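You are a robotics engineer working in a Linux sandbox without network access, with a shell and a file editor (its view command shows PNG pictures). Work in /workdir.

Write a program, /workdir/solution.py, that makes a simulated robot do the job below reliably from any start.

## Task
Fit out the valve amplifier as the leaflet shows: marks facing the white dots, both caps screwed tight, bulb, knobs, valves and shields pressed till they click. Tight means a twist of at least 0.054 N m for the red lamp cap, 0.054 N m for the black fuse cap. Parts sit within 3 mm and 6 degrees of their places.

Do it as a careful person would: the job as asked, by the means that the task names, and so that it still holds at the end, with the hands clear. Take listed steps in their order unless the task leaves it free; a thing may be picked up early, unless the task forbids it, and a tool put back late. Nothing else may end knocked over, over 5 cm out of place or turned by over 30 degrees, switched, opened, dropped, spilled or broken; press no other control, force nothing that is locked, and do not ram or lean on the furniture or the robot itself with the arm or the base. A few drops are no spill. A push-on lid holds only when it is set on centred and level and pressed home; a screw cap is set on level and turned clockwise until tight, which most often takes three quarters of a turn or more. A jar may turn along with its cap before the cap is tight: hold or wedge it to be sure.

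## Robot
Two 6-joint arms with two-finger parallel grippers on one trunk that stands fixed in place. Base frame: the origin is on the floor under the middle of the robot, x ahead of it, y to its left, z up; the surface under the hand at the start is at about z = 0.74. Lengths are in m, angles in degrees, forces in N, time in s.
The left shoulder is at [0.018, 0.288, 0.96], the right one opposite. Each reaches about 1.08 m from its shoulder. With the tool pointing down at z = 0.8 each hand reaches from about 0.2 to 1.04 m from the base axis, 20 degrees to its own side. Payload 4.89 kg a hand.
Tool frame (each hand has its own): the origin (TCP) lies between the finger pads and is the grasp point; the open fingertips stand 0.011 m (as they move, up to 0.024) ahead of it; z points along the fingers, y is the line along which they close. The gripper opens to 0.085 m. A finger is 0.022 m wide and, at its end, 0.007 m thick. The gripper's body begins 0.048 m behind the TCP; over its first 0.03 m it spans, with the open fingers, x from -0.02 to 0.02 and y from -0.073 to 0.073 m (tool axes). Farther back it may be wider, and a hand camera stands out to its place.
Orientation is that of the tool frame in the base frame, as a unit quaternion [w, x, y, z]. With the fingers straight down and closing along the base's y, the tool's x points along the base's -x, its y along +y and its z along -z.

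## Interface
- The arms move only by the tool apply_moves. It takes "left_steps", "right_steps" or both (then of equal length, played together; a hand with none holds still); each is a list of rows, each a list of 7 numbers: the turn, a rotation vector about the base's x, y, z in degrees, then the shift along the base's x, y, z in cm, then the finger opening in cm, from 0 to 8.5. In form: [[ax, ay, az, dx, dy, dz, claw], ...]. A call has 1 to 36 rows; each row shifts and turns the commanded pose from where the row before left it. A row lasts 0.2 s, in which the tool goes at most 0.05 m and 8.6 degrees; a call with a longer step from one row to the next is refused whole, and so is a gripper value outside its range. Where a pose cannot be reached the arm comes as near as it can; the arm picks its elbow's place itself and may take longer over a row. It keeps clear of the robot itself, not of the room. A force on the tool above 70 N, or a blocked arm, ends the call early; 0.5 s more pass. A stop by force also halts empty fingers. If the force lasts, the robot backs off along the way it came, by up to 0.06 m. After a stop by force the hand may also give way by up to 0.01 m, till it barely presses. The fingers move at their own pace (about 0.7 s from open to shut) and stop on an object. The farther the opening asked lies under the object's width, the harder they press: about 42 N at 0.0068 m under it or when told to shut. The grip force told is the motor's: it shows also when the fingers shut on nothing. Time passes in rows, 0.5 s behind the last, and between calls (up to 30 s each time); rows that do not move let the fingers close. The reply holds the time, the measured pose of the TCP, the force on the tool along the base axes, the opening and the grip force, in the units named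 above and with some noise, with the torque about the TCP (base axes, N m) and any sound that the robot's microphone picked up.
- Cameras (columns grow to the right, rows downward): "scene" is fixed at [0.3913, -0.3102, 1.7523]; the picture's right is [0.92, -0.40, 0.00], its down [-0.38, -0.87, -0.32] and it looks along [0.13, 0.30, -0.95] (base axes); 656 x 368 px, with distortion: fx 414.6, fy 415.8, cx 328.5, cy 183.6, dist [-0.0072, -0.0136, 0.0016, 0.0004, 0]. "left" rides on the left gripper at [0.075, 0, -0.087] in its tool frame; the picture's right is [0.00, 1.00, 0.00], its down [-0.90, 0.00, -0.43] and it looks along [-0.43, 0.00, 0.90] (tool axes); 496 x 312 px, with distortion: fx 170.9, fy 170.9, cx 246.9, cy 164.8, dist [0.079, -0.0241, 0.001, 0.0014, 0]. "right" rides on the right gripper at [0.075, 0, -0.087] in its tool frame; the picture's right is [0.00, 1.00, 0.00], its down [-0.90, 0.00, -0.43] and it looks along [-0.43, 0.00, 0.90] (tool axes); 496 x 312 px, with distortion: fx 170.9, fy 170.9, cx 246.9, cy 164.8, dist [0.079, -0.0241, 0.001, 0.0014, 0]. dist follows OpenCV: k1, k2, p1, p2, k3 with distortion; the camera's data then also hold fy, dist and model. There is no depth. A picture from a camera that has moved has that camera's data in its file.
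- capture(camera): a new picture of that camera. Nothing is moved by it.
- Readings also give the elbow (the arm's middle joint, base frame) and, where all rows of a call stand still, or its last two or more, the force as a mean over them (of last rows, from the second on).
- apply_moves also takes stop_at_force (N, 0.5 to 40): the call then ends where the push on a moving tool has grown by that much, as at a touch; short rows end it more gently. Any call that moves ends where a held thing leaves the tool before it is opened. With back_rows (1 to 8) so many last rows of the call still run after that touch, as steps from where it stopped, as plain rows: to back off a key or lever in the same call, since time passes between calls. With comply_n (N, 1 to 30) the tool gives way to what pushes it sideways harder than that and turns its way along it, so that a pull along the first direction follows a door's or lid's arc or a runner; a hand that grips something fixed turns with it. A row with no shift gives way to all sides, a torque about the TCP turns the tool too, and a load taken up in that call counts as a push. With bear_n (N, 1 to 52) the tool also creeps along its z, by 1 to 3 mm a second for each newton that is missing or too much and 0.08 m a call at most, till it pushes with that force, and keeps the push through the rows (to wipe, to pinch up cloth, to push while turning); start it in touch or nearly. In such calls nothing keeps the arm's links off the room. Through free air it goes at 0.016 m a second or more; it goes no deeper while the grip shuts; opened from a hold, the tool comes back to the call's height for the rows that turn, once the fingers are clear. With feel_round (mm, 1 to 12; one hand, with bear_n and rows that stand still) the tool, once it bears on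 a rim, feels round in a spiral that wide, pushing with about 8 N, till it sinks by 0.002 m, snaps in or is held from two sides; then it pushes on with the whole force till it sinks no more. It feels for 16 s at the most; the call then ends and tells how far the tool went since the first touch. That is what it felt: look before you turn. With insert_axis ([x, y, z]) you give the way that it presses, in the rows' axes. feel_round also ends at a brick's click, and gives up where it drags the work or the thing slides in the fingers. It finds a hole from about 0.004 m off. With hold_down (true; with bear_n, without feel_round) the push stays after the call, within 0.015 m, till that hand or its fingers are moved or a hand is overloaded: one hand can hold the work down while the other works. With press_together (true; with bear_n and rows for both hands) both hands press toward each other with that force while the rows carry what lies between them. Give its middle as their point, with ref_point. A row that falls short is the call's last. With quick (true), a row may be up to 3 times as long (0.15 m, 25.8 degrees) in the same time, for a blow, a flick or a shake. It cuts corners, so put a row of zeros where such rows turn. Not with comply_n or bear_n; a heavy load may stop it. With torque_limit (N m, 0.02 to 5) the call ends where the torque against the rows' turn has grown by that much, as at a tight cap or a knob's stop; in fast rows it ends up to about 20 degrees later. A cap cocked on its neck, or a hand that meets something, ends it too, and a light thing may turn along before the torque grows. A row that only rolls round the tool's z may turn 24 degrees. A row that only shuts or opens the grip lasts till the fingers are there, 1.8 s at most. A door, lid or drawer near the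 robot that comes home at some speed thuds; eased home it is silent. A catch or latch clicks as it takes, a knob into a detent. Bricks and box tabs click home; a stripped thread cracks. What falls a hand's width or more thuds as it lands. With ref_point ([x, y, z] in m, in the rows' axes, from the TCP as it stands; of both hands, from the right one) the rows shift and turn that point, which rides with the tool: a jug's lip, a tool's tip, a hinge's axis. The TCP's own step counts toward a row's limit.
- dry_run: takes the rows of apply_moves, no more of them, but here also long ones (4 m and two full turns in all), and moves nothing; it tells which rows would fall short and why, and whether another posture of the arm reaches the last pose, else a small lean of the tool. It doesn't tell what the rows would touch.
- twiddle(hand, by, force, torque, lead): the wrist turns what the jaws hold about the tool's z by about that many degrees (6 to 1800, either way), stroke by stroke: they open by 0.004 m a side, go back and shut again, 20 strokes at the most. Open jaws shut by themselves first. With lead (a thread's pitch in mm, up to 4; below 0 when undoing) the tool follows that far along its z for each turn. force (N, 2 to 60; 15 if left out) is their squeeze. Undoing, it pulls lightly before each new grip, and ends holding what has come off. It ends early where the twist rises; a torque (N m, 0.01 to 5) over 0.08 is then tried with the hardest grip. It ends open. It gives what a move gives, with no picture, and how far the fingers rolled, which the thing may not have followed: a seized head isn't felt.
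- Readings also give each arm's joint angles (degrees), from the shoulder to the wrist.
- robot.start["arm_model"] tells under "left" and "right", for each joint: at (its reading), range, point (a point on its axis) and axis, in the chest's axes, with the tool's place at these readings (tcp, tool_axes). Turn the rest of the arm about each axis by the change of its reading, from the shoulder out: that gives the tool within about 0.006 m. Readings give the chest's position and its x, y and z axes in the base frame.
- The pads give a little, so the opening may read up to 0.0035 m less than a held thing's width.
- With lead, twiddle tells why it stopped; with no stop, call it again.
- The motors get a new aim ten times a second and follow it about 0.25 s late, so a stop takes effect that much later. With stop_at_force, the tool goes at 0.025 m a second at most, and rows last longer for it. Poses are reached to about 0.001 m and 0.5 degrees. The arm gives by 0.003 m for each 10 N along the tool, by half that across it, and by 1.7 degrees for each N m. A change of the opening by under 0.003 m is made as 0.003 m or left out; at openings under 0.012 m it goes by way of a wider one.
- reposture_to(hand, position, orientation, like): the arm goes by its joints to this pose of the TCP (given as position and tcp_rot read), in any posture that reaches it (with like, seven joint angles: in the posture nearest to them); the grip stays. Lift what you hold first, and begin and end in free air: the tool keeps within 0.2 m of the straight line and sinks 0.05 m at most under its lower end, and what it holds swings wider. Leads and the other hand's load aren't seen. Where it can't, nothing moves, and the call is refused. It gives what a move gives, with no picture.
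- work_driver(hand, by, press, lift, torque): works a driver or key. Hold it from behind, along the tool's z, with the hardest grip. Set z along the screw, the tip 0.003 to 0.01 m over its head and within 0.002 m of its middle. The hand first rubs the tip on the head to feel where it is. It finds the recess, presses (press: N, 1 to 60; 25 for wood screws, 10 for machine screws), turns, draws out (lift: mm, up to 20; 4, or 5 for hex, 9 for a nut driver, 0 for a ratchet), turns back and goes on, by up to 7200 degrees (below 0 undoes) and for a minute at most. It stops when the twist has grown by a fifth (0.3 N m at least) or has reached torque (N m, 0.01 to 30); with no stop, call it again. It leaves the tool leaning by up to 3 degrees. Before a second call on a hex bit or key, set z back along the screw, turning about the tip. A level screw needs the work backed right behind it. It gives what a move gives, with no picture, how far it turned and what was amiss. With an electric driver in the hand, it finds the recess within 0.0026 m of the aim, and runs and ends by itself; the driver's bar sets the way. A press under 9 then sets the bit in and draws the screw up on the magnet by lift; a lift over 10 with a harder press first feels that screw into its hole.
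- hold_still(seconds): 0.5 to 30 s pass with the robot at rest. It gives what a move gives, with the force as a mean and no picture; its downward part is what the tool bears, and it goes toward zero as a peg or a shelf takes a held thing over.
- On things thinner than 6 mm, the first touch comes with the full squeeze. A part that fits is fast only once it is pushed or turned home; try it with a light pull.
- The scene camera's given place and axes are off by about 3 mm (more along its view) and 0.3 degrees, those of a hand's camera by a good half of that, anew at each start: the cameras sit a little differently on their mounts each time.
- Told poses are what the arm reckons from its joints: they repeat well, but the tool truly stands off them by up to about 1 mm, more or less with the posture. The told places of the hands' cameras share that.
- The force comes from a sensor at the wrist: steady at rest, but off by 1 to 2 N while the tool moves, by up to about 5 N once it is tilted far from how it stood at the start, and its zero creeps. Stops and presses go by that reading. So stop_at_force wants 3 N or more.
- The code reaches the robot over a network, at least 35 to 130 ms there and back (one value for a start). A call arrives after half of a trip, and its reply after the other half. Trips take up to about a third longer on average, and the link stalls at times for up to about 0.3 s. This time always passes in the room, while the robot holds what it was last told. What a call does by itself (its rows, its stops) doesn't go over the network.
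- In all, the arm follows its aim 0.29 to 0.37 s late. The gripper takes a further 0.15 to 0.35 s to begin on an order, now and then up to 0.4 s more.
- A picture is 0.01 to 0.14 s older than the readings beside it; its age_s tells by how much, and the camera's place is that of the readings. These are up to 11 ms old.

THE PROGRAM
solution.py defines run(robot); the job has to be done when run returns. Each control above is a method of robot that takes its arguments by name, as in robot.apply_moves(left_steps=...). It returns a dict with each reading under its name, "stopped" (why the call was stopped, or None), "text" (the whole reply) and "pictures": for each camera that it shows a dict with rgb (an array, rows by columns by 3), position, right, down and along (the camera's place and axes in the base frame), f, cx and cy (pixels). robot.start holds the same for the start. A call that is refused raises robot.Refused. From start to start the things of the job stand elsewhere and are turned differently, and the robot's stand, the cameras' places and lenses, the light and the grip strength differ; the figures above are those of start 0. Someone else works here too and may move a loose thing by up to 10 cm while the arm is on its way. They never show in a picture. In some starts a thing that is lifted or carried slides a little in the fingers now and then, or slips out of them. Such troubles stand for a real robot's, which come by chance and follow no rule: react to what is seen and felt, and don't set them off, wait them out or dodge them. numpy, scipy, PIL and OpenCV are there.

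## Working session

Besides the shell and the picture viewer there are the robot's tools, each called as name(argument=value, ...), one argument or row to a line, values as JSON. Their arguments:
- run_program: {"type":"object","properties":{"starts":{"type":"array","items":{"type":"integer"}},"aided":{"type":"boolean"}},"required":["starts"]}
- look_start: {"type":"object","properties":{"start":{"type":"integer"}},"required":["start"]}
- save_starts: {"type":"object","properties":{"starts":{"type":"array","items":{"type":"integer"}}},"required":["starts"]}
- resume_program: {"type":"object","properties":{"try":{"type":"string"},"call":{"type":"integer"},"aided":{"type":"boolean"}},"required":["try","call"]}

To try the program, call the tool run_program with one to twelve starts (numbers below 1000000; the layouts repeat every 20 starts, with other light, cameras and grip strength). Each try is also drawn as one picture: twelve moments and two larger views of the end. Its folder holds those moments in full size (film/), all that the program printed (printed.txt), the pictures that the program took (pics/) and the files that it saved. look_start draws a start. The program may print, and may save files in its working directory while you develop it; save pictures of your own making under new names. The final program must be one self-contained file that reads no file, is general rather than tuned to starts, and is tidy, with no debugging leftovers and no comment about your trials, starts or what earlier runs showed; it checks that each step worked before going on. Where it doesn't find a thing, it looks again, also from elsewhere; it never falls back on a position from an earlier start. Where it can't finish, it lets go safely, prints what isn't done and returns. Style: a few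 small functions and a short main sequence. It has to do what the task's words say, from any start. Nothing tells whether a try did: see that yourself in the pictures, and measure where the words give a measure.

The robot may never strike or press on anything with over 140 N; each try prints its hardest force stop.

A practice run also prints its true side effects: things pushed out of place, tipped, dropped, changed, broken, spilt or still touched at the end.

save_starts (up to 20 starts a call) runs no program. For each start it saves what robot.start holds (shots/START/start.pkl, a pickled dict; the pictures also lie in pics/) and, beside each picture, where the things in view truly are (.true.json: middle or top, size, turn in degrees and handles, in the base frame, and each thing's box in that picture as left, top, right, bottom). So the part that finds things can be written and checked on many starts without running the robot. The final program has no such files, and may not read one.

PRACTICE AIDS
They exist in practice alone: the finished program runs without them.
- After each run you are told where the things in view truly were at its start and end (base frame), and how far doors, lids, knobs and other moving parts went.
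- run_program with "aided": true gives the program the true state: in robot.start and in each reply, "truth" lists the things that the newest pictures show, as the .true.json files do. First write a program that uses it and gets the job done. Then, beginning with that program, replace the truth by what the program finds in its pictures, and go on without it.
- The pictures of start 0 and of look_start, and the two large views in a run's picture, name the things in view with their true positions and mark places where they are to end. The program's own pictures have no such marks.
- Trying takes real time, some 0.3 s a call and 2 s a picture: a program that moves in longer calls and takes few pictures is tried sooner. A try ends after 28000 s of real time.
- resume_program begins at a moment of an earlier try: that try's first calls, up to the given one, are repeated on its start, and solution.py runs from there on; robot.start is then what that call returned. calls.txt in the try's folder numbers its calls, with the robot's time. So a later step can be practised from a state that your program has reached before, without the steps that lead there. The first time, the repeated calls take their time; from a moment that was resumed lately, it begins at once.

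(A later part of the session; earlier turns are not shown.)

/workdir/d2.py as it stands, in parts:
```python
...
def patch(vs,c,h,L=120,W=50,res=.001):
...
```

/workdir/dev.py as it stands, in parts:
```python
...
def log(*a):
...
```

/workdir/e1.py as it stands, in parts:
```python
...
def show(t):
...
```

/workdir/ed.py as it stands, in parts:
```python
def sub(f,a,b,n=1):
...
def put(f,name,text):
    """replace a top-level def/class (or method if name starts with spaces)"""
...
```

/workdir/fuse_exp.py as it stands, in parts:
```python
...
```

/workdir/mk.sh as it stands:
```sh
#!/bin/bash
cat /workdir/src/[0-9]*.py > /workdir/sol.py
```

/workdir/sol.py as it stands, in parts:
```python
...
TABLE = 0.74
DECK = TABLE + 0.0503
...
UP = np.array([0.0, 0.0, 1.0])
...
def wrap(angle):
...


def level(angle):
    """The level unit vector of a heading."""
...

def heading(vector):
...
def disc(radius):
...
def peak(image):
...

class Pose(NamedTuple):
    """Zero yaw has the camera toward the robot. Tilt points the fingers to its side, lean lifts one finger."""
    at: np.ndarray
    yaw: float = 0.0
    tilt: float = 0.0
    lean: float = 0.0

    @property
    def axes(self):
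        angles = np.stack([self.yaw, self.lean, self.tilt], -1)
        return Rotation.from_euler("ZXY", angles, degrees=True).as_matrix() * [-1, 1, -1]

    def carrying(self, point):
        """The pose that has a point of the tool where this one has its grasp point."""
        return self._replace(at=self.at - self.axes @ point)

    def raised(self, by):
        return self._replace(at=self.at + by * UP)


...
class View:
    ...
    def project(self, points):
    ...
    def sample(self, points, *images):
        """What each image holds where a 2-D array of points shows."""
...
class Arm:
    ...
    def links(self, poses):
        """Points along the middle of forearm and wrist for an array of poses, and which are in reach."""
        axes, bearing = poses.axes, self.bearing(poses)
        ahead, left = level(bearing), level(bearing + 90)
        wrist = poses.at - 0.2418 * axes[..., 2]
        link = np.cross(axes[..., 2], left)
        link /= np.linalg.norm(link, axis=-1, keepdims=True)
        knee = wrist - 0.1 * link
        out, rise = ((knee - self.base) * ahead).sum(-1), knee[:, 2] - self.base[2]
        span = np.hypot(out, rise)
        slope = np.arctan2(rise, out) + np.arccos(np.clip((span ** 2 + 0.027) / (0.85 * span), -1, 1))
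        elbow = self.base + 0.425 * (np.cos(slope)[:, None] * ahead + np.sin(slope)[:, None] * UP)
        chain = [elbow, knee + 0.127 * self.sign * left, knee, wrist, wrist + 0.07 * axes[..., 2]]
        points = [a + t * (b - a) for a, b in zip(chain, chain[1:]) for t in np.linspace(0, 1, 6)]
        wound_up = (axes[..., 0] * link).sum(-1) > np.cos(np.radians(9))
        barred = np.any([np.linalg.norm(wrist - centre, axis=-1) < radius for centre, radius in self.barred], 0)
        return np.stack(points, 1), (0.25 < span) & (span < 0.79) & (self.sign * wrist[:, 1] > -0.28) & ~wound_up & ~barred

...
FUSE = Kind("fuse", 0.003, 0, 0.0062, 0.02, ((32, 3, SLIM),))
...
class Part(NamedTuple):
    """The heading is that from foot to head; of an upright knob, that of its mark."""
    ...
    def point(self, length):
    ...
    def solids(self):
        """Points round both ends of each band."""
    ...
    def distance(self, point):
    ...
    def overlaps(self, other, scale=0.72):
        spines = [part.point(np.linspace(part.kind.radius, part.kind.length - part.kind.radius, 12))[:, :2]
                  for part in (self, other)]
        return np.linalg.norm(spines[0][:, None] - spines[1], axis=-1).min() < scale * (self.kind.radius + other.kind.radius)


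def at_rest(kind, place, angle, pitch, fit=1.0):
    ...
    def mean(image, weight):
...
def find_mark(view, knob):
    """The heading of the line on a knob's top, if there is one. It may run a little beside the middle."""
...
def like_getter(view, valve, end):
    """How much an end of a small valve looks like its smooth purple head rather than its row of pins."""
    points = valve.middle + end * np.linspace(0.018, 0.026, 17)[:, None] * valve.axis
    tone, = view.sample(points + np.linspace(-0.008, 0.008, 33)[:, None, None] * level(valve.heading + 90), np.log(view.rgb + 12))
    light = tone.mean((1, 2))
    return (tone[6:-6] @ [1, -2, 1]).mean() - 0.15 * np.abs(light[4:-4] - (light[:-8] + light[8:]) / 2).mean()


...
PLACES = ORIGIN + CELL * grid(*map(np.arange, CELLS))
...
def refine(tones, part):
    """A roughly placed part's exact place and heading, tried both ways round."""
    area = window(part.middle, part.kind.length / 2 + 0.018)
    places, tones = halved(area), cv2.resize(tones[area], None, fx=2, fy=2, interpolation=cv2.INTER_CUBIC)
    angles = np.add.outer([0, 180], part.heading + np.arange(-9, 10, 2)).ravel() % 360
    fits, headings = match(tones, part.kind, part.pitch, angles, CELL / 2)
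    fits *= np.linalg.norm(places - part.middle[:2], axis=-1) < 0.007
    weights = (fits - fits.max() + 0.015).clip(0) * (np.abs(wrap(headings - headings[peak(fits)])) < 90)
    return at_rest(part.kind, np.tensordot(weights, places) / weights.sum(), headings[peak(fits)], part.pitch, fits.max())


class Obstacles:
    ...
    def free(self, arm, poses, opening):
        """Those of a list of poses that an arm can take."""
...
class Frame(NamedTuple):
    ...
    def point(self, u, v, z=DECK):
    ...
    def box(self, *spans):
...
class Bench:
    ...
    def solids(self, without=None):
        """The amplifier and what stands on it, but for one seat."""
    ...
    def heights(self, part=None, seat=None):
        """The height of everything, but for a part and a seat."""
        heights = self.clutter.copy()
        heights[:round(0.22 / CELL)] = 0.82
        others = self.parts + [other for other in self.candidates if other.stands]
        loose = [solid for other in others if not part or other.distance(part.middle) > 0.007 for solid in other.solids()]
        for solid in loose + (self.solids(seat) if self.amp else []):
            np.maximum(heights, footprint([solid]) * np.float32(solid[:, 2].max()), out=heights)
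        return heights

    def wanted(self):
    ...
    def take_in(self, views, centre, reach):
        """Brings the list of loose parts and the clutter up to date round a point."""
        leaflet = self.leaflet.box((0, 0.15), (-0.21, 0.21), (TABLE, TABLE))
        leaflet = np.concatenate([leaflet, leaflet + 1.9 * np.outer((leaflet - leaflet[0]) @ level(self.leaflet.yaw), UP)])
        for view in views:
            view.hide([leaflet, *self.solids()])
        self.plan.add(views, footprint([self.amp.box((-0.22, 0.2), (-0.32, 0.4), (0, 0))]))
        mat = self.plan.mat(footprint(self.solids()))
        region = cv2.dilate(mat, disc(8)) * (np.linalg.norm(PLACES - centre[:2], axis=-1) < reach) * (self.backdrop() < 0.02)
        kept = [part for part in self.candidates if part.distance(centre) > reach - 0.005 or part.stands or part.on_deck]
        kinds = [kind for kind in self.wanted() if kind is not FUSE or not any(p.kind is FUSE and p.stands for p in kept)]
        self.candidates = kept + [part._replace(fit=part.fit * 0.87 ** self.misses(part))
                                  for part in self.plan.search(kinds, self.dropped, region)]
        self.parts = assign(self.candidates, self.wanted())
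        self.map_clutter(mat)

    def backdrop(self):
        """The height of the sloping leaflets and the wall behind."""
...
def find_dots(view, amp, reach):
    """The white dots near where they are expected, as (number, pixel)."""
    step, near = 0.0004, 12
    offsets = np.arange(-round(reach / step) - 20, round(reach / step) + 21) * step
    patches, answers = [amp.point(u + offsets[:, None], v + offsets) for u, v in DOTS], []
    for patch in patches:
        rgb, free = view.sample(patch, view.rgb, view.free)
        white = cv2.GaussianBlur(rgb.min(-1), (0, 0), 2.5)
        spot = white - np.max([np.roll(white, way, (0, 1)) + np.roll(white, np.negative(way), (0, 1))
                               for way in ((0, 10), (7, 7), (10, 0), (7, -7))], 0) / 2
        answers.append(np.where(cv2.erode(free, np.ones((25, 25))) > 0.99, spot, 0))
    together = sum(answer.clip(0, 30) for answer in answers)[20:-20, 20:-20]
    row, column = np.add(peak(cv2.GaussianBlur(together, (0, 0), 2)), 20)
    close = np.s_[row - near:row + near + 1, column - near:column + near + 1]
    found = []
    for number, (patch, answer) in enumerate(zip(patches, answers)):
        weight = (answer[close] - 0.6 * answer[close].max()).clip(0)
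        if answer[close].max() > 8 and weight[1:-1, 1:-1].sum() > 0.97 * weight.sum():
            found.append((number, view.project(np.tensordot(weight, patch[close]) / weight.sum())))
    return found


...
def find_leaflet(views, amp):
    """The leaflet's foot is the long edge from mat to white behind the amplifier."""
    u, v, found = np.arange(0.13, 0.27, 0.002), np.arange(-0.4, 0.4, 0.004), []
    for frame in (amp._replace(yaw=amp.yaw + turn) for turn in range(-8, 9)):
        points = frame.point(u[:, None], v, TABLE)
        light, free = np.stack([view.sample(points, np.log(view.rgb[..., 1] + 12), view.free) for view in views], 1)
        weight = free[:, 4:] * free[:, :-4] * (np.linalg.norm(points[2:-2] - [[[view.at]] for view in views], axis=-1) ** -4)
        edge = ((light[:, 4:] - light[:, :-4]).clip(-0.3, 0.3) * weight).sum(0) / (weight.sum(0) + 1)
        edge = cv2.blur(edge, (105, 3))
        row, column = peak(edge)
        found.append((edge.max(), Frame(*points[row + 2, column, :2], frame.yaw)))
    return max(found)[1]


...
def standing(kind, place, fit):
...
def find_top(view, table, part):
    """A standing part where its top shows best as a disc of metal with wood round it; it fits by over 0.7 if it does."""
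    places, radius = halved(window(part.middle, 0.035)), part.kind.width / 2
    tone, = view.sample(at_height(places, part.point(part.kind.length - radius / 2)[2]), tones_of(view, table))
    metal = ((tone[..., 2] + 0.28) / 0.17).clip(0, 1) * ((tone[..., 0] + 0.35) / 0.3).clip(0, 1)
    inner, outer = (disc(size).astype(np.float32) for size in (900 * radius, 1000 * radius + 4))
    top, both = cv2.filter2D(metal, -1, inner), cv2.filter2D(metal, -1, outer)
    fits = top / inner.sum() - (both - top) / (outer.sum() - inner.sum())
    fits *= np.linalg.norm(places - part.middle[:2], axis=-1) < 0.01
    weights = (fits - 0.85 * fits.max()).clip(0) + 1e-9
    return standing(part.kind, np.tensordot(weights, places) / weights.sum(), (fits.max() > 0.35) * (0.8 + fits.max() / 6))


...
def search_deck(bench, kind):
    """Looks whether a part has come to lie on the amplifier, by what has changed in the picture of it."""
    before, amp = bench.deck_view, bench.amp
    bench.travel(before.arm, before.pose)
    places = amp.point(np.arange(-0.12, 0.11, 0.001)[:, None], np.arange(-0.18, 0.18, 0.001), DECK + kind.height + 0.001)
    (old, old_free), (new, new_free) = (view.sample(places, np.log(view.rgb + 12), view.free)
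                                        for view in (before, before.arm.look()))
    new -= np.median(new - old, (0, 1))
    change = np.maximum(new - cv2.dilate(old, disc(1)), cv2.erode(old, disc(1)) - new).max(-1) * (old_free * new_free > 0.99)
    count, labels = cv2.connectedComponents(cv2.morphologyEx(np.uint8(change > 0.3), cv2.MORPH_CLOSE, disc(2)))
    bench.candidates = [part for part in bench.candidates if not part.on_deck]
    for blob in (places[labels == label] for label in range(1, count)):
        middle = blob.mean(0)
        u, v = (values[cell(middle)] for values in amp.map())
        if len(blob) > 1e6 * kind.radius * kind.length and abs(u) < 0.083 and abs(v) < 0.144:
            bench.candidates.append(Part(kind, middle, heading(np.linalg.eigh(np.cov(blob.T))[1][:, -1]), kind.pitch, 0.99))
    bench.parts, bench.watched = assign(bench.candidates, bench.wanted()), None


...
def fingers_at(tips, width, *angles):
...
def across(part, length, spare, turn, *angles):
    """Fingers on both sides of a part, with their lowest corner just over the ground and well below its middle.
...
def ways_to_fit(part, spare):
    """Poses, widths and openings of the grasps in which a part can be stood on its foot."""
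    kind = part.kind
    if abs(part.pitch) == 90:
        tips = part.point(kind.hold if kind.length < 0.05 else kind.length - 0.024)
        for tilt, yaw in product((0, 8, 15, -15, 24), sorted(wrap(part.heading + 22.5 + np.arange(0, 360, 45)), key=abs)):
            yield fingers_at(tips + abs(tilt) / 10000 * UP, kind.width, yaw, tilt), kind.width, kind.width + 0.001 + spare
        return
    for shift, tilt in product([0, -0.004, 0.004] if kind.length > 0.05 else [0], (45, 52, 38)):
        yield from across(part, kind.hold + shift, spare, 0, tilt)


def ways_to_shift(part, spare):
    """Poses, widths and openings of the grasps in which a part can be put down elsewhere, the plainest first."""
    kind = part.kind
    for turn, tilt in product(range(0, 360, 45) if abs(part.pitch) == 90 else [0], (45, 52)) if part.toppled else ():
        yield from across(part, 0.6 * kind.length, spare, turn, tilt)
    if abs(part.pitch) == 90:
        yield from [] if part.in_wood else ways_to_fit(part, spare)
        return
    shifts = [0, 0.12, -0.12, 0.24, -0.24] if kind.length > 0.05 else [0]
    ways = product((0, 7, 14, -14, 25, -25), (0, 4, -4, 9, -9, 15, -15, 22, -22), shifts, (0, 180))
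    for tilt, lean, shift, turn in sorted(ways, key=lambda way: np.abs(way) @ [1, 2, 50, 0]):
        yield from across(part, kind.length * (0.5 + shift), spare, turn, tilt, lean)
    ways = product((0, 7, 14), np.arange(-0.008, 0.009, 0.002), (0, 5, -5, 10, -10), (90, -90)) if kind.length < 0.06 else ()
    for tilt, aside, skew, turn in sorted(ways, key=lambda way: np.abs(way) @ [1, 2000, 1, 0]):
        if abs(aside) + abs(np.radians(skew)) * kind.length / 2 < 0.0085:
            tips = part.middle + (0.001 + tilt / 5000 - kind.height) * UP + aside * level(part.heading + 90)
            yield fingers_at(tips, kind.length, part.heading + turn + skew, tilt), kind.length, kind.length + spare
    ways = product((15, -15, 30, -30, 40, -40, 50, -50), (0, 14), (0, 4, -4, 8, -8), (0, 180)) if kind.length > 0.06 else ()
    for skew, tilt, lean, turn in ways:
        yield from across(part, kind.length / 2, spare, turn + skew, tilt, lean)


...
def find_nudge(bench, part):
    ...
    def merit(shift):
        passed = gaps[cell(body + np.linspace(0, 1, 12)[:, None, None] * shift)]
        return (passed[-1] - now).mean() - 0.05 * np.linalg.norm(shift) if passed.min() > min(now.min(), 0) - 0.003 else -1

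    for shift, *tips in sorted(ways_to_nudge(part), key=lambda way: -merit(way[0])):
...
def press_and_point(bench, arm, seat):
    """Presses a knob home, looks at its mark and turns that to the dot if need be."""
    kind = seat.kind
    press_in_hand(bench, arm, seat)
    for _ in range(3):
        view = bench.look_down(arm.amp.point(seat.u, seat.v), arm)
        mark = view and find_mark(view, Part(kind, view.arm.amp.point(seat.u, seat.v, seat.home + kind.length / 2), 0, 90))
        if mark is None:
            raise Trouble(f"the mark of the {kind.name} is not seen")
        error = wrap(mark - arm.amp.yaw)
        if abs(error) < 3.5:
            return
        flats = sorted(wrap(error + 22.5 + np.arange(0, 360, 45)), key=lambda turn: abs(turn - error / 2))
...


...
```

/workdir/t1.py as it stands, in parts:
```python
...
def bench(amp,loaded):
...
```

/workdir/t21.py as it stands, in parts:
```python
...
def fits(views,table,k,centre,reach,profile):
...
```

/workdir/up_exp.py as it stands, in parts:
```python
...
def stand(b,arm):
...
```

```bash
cd /workdir && python - <<'E'
from ed import *
sub('1',"""        return np.stack(points, 1), (0.25 < span) & (span < 0.79) & (self.sign * wrist[:, 1] > -0.28) & ~wound_up & ~barred""",
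"""        in_reach = (0.25 < span) & (span < 0.79) & (self.sign * wrist[:, 1] > -0.28)
        return np.stack(points, 1), in_reach & ~wound_up & ~barred""")
sub('2',"""        return np.linalg.norm(spines[0][:, None] - spines[1], axis=-1).min() < scale * (self.kind.radius + other.kind.radius)""",
"""        gap = np.linalg.norm(spines[0][:, None] - spines[1], axis=-1).min()
        return gap < scale * (self.kind.radius + other.kind.radius)""")
sub('2',"""    tone, = view.sample(points + np.linspace(-0.008, 0.008, 33)[:, None, None] * level(valve.heading + 90), np.log(view.rgb + 12))""",
"""    points = points + np.linspace(-0.008, 0.008, 33)[:, None, None] * level(valve.heading + 90)
    tone, = view.sample(points, np.log(view.rgb + 12))""")
sub('3',"""    weights = (fits - fits.max() + 0.015).clip(0) * (np.abs(wrap(headings - headings[peak(fits)])) < 90)
    return at_rest(part.kind, np.tensordot(weights, places) / weights.sum(), headings[peak(fits)], part.pitch, fits.max())""",
"""    angle = headings[peak(fits)]
    weights = (fits - fits.max() + 0.015).clip(0) * (np.abs(wrap(headings - angle)) < 90)
    return at_rest(part.kind, centroid(places, weights), angle, part.pitch, fits.max())""")
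sub('1',"""class Pose(NamedTuple):""","""def centroid(places, weights):
    return np.tensordot(weights, places) / weights.sum()


class Pose(NamedTuple):""")
sub('4',"view.project(np.tensordot(weight, patch[close]) / weight.sum())","view.project(centroid(patch[close], weight))")
sub('4',"standing(part.kind, np.tensordot(weights, places) / weights.sum(), ","standing(part.kind, centroid(places, weights), ")
sub('3',"""        loose = [solid for other in others if not part or other.distance(part.middle) > 0.007 for solid in other.solids()]""",
"""        others = [other for other in others if not part or other.distance(part.middle) > 0.007]
        loose = [solid for other in others for solid in other.solids()]""")
sub('3',"""        leaflet = self.leaflet.box((0, 0.15), (-0.21, 0.21), (TABLE, TABLE))
        leaflet = np.concatenate([leaflet, leaflet + 1.9 * np.outer((leaflet - leaflet[0]) @ level(self.leaflet.yaw), UP)])
""","""        stand = self.leaflet.box((0, 0.15), (-0.21, 0.21), (TABLE, TABLE))
        leaflet = np.concatenate([stand, stand + 1.9 * np.outer((stand - stand[0]) @ level(self.leaflet.yaw), UP)])
""")
sub('3',"""        region = cv2.dilate(mat, disc(8)) * (np.linalg.norm(PLACES - centre[:2], axis=-1) < reach) * (self.backdrop() < 0.02)
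        kept = [part for part in self.candidates if part.distance(centre) > reach - 0.005 or part.stands or part.on_deck]
        kinds = [kind for kind in self.wanted() if kind is not FUSE or not any(p.kind is FUSE and p.stands for p in kept)]
""","""        near = np.linalg.norm(PLACES - centre[:2], axis=-1) < reach
        region = cv2.dilate(mat, disc(8)) * near * (self.backdrop() < 0.02)
        kept = [part for part in self.candidates
                if part.distance(centre) > reach - 0.005 or part.stands or part.on_deck]
        fuse_stands = any(part.kind is FUSE and part.stands for part in kept)
        kinds = [kind for kind in self.wanted() if not (kind is FUSE and fuse_stands)]
""")
sub('4',"""        weight = free[:, 4:] * free[:, :-4] * (np.linalg.norm(points[2:-2] - [[[view.at]] for view in views], axis=-1) ** -4)
""","""        distances = np.linalg.norm(points[2:-2] - [[[view.at]] for view in views], axis=-1)
        weight = free[:, 4:] * free[:, :-4] * distances ** -4
""")
sub('4',"A standing part where its top shows best as a disc of metal with wood round it; it fits by over 0.7 if it does.","A standing part where its top shows best as a disc of metal in wood; it fits by over 0.7 if it does show.")
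sub('4',"""    places = amp.point(np.arange(-0.12, 0.11, 0.001)[:, None], np.arange(-0.18, 0.18, 0.001), DECK + kind.height + 0.001)
""","""    height = DECK + kind.height + 0.001
    places = amp.point(np.arange(-0.12, 0.11, 0.001)[:, None], np.arange(-0.18, 0.18, 0.001), height)
""")
sub('4',"""    change = np.maximum(new - cv2.dilate(old, disc(1)), cv2.erode(old, disc(1)) - new).max(-1) * (old_free * new_free > 0.99)
    count, labels = cv2.connectedComponents(cv2.morphologyEx(np.uint8(change > 0.3), cv2.MORPH_CLOSE, disc(2)))
""","""    change = np.maximum(new - cv2.dilate(old, disc(1)), cv2.erode(old, disc(1)) - new).max(-1)
    changed = np.uint8((change > 0.3) & (old_free * new_free > 0.99))
    count, labels = cv2.connectedComponents(cv2.morphologyEx(changed, cv2.MORPH_CLOSE, disc(2)))
""")
sub('4',"""            bench.candidates.append(Part(kind, middle, heading(np.linalg.eigh(np.cov(blob.T))[1][:, -1]), kind.pitch, 0.99))
""","""            longest = np.linalg.eigh(np.cov(blob.T))[1][:, -1]
            bench.candidates.append(Part(kind, middle, heading(longest), kind.pitch, 0.99))
""")
sub('5',"""        for tilt, yaw in product((0, 8, 15, -15, 24), sorted(wrap(part.heading + 22.5 + np.arange(0, 360, 45)), key=abs)):
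            yield fingers_at(tips + abs(tilt) / 10000 * UP, kind.width, yaw, tilt), kind.width, kind.width + 0.001 + spare
""","""        flats = sorted(wrap(part.heading + 22.5 + np.arange(0, 360, 45)), key=abs)
        for tilt, yaw in product((0, 8, 15, -15, 24), flats):
            pose = fingers_at(tips + abs(tilt) / 10000 * UP, kind.width, yaw, tilt)
            yield pose, kind.width, kind.width + 0.001 + spare
""")
put('5','ways_to_shift','''
def by_the_ends(part, spare):
    """Fingers on both ends of a short lying part."""
    kind = part.kind
    ways = product((0, 7, 14), np.arange(-0.008, 0.009, 0.002), (0, 5, -5, 10, -10), (90, -90))
    for tilt, aside, skew, turn in sorted(ways, key=lambda way: np.abs(way) @ [1, 2000, 1, 0]):
        if abs(aside) + abs(np.radians(skew)) * kind.length / 2 < 0.0085:
            tips = part.middle + (0.001 + tilt / 5000 - kind.height) * UP + aside * level(part.heading + 90)
            yield fingers_at(tips, kind.length, part.heading + turn + skew, tilt), kind.length, kind.length + spare


def ways_to_shift(part, spare):
    """Poses, widths and openings of the grasps in which a part can be put down elsewhere, the plainest first."""
    kind = part.kind
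    for turn, tilt in product(range(0, 360, 45) if abs(part.pitch) == 90 else [0], (45, 52)) if part.toppled else ():
        yield from across(part, 0.6 * kind.length, spare, turn, tilt)
    if abs(part.pitch) == 90:
        yield from [] if part.in_wood else ways_to_fit(part, spare)
        return
    shifts = [0, 0.12, -0.12, 0.24, -0.24] if kind.length > 0.05 else [0]
    ways = product((0, 7, 14, -14, 25, -25), (0, 4, -4, 9, -9, 15, -15, 22, -22), shifts, (0, 180))
    for tilt, lean, shift, turn in sorted(ways, key=lambda way: np.abs(way) @ [1, 2, 50, 0]):
        yield from across(part, kind.length * (0.5 + shift), spare, turn, tilt, lean)
    if kind.length < 0.06:
        yield from by_the_ends(part, spare)
        return
    for skew, tilt, lean, turn in product((15, -15, 30, -30, 40, -40, 50, -50), (0, 14), (0, 4, -4, 8, -8), (0, 180)):
        yield from across(part, kind.length / 2, spare, turn + skew, tilt, lean)
''')
sub('5',"""        return (passed[-1] - now).mean() - 0.05 * np.linalg.norm(shift) if passed.min() > min(now.min(), 0) - 0.003 else -1
""","""        blocked = passed.min() <= min(now.min(), 0) - 0.003
        return -1 if blocked else (passed[-1] - now).mean() - 0.05 * np.linalg.norm(shift)
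""")
sub('6',"""        mark = view and find_mark(view, Part(kind, view.arm.amp.point(seat.u, seat.v, seat.home + kind.length / 2), 0, 90))
""","""        middle = view and view.arm.amp.point(seat.u, seat.v, seat.home + kind.length / 2)
        mark = view and find_mark(view, Part(kind, middle, 0, 90))
""")
E
./mk.sh; awk 'length>120{print FILENAME":"FNR": "$0}' src/*.py; python -c "import sol"; cp fuse_exp.py solution.py; python - <<'E'
import ast,builtins
src=open('/workdir/sol.py').read(); t=ast.parse(src)
defs={n.name for n in ast.walk(t) if isinstance(n,(ast.FunctionDef,ast.ClassDef))}
used={n.id for n in ast.walk(t) if isinstance(n,ast.Name) and isinstance(n.ctx,ast.Load)}|{n.attr for n in ast.walk(t) if isinstance(n,ast.Attribute)}
stored={n.id for n in ast.walk(t) if isinstance(n,ast.Name) and isinstance(n.ctx,ast.Store)}|{a.arg for n in ast.walk(t) if isinstance(n,ast.arguments) for a in n.args+n.kwonlyargs+[x for x in (n.vararg,n.kwarg) if x]}
imp={a.asname or a.name for n in ast.walk(t) if isinstance(n,(ast.Import,ast.ImportFrom)) for a in n.names}
print('unused',defs-used, stored-used)
print('undefined',{n.id for n in ast.walk(t) if isinstance(n,ast.Name)}-defs-stored-imp-set(dir(builtins)))
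E
```

```text
unused {'__init__', 'run'} {'_'}
undefined {'trouble'}
```

run_program(
  starts=[8,17],
  aided=true,
)

```text
start 8: the program ran to its end; ended at 427 s after 158 calls; force stops 0; side effects: none; picture: runs/049_start8/film.png
truly, at the start (base frame, m): mains fuse middle [0.679, -0.178, 0.761], turned -92.0 degrees; small valve middle [0.439, 0.329, 0.75], turned 146.0 degrees; valve shield middle [0.491, 0.095, 0.755], turned 174.0 degrees; small valve middle [0.776, 0.379, 0.75], turned 55.0 degrees; valve shield middle [0.6, -0.125, 0.755], turned -175.0 degrees; small valve middle [0.542, 0.444, 0.75], turned 155.0 degrees; valve shield middle [0.734, -0.102, 0.755], turned -10.0 degrees; power valve middle [0.465, 0.383, 0.756], turned 130.0 degrees; power valve middle [0.711, 0.466, 0.756], turned 142.0 degrees; rectifier valve middle [0.481, 0.222, 0.756], turned 6.0 degrees; cream amplifier knob middle [0.543, -0.127, 0.749], turned -133.0 degrees; black amplifier knob middle [0.514, 0.161, 0.749], turned 122.0 degrees; black amplifier knob middle [0.459, -0.04, 0.749], turned 95.0 degrees; black amplifier knob middle [0.773, 0.101, 0.749], turned 76.0 degrees; cream amplifier knob middle [0.464, -0.086, 0.749], turned -163.0 degrees; pilot bulb middle [0.77, -0.007, 0.745], turned 39.0 degrees
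truly, at the end (base frame, m): small valve middle [0.439, 0.329, 0.75], turned 146.0 degrees; valve shield middle [0.491, 0.095, 0.755], turned 174.0 degrees; small valve middle [0.776, 0.379, 0.75], turned 55.0 degrees; valve shield middle [0.643, -0.089, 0.755], turned 157.0 degrees; small valve middle [0.542, 0.444, 0.75], turned 155.0 degrees; valve shield middle [0.734, -0.102, 0.755], turned -10.0 degrees; power valve middle [0.465, 0.383, 0.756], turned 130.0 degrees; power valve middle [0.711, 0.466, 0.756], turned 142.0 degrees; rectifier valve middle [0.481, 0.222, 0.756], turned 6.0 degrees; cream amplifier knob middle [0.543, -0.127, 0.749], turned -133.0 degrees; black amplifier knob middle [0.514, 0.161, 0.749], turned 122.0 degrees; black amplifier knob middle [0.459, -0.04, 0.749], turned 95.0 degrees; black amplifier knob middle [0.773, 0.101, 0.749], turned 76.0 degrees; cream amplifier knob middle [0.464, -0.086, 0.749], turned -163.0 degrees; pilot bulb middle [0.77, -0.007, 0.745], turned 39.0 degrees; red lamp cap middle [0.458, -0.162, 0.75], turned -163.0 degrees
truly, parts that move: brown flat box right lid wing turns from 90 (shut) to 0 (open) degrees: 0 at the start, 0 to 0 on the way, 0 at the end
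[True]

start 17: the program ran to its end; ended at 431 s after 163 calls; force stops 0; side effects: none; picture: runs/049_start17/film.png
truly, at the start (base frame, m): mains fuse middle [0.629, -0.145, 0.761], turned -85.0 degrees; valve shield middle [0.436, -0.057, 0.755], turned 60.0 degrees; small valve middle [0.719, 0.126, 0.75], turned 91.0 degrees; valve shield middle [0.38, -0.221, 0.755], turned -147.0 degrees; small valve middle [0.555, 0.366, 0.751], turned 83.0 degrees; valve shield middle [0.535, -0.201, 0.755], turned 127.0 degrees; power valve middle [0.696, 0.364, 0.755], turned 104.0 degrees; power valve middle [0.747, 0.403, 0.756], turned -172.0 degrees; rectifier valve middle [0.44, 0.268, 0.756], turned 43.0 degrees; cream amplifier knob middle [0.737, -0.059, 0.749], turned -113.0 degrees; black amplifier knob middle [0.442, 0.114, 0.749], turned 29.0 degrees; black amplifier knob middle [0.376, -0.143, 0.749], turned 73.0 degrees; black amplifier knob middle [0.447, 0.328, 0.749], turned 30.0 degrees; cream amplifier knob middle [0.424, -0.146, 0.749], turned 2.0 degrees; pilot bulb middle [0.512, -0.117, 0.745], turned -87.0 degrees; red lamp cap middle [0.701, -0.205, 0.75], turned -66.0 degrees
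truly, at the end (base frame, m): mains fuse middle [0.54, -0.068, 0.806], turned 133.0 degrees; small valve middle [0.764, 0.316, 0.75], turned -37.0 degrees; valve shield middle [0.436, -0.057, 0.755], turned 60.0 degrees; small valve middle [0.719, 0.126, 0.75], turned 91.0 degrees; valve shield middle [0.38, -0.221, 0.755], turned -147.0 degrees; small valve middle [0.555, 0.366, 0.751], turned 83.0 degrees; valve shield middle [0.535, -0.201, 0.755], turned 127.0 degrees; power valve middle [0.696, 0.364, 0.755], turned 104.0 degrees; power valve middle [0.747, 0.403, 0.756], turned -172.0 degrees; rectifier valve middle [0.44, 0.268, 0.756], turned 43.0 degrees; cream amplifier knob middle [0.737, -0.059, 0.749], turned -113.0 degrees; black amplifier knob middle [0.442, 0.114, 0.749], turned 29.0 degrees; black amplifier knob middle [0.376, -0.143, 0.749], turned 73.0 degrees; black amplifier knob middle [0.447, 0.328, 0.749], turned 30.0 degrees; cream amplifier knob middle [0.424, -0.146, 0.749], turned 2.0 degrees; pilot bulb middle [0.512, -0.117, 0.745], turned -87.0 degrees
[True]
```

```bash
cd /workdir && cp sol.py solution.py && cp sol.py sol_v4.py
```

```text
(no output)
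```

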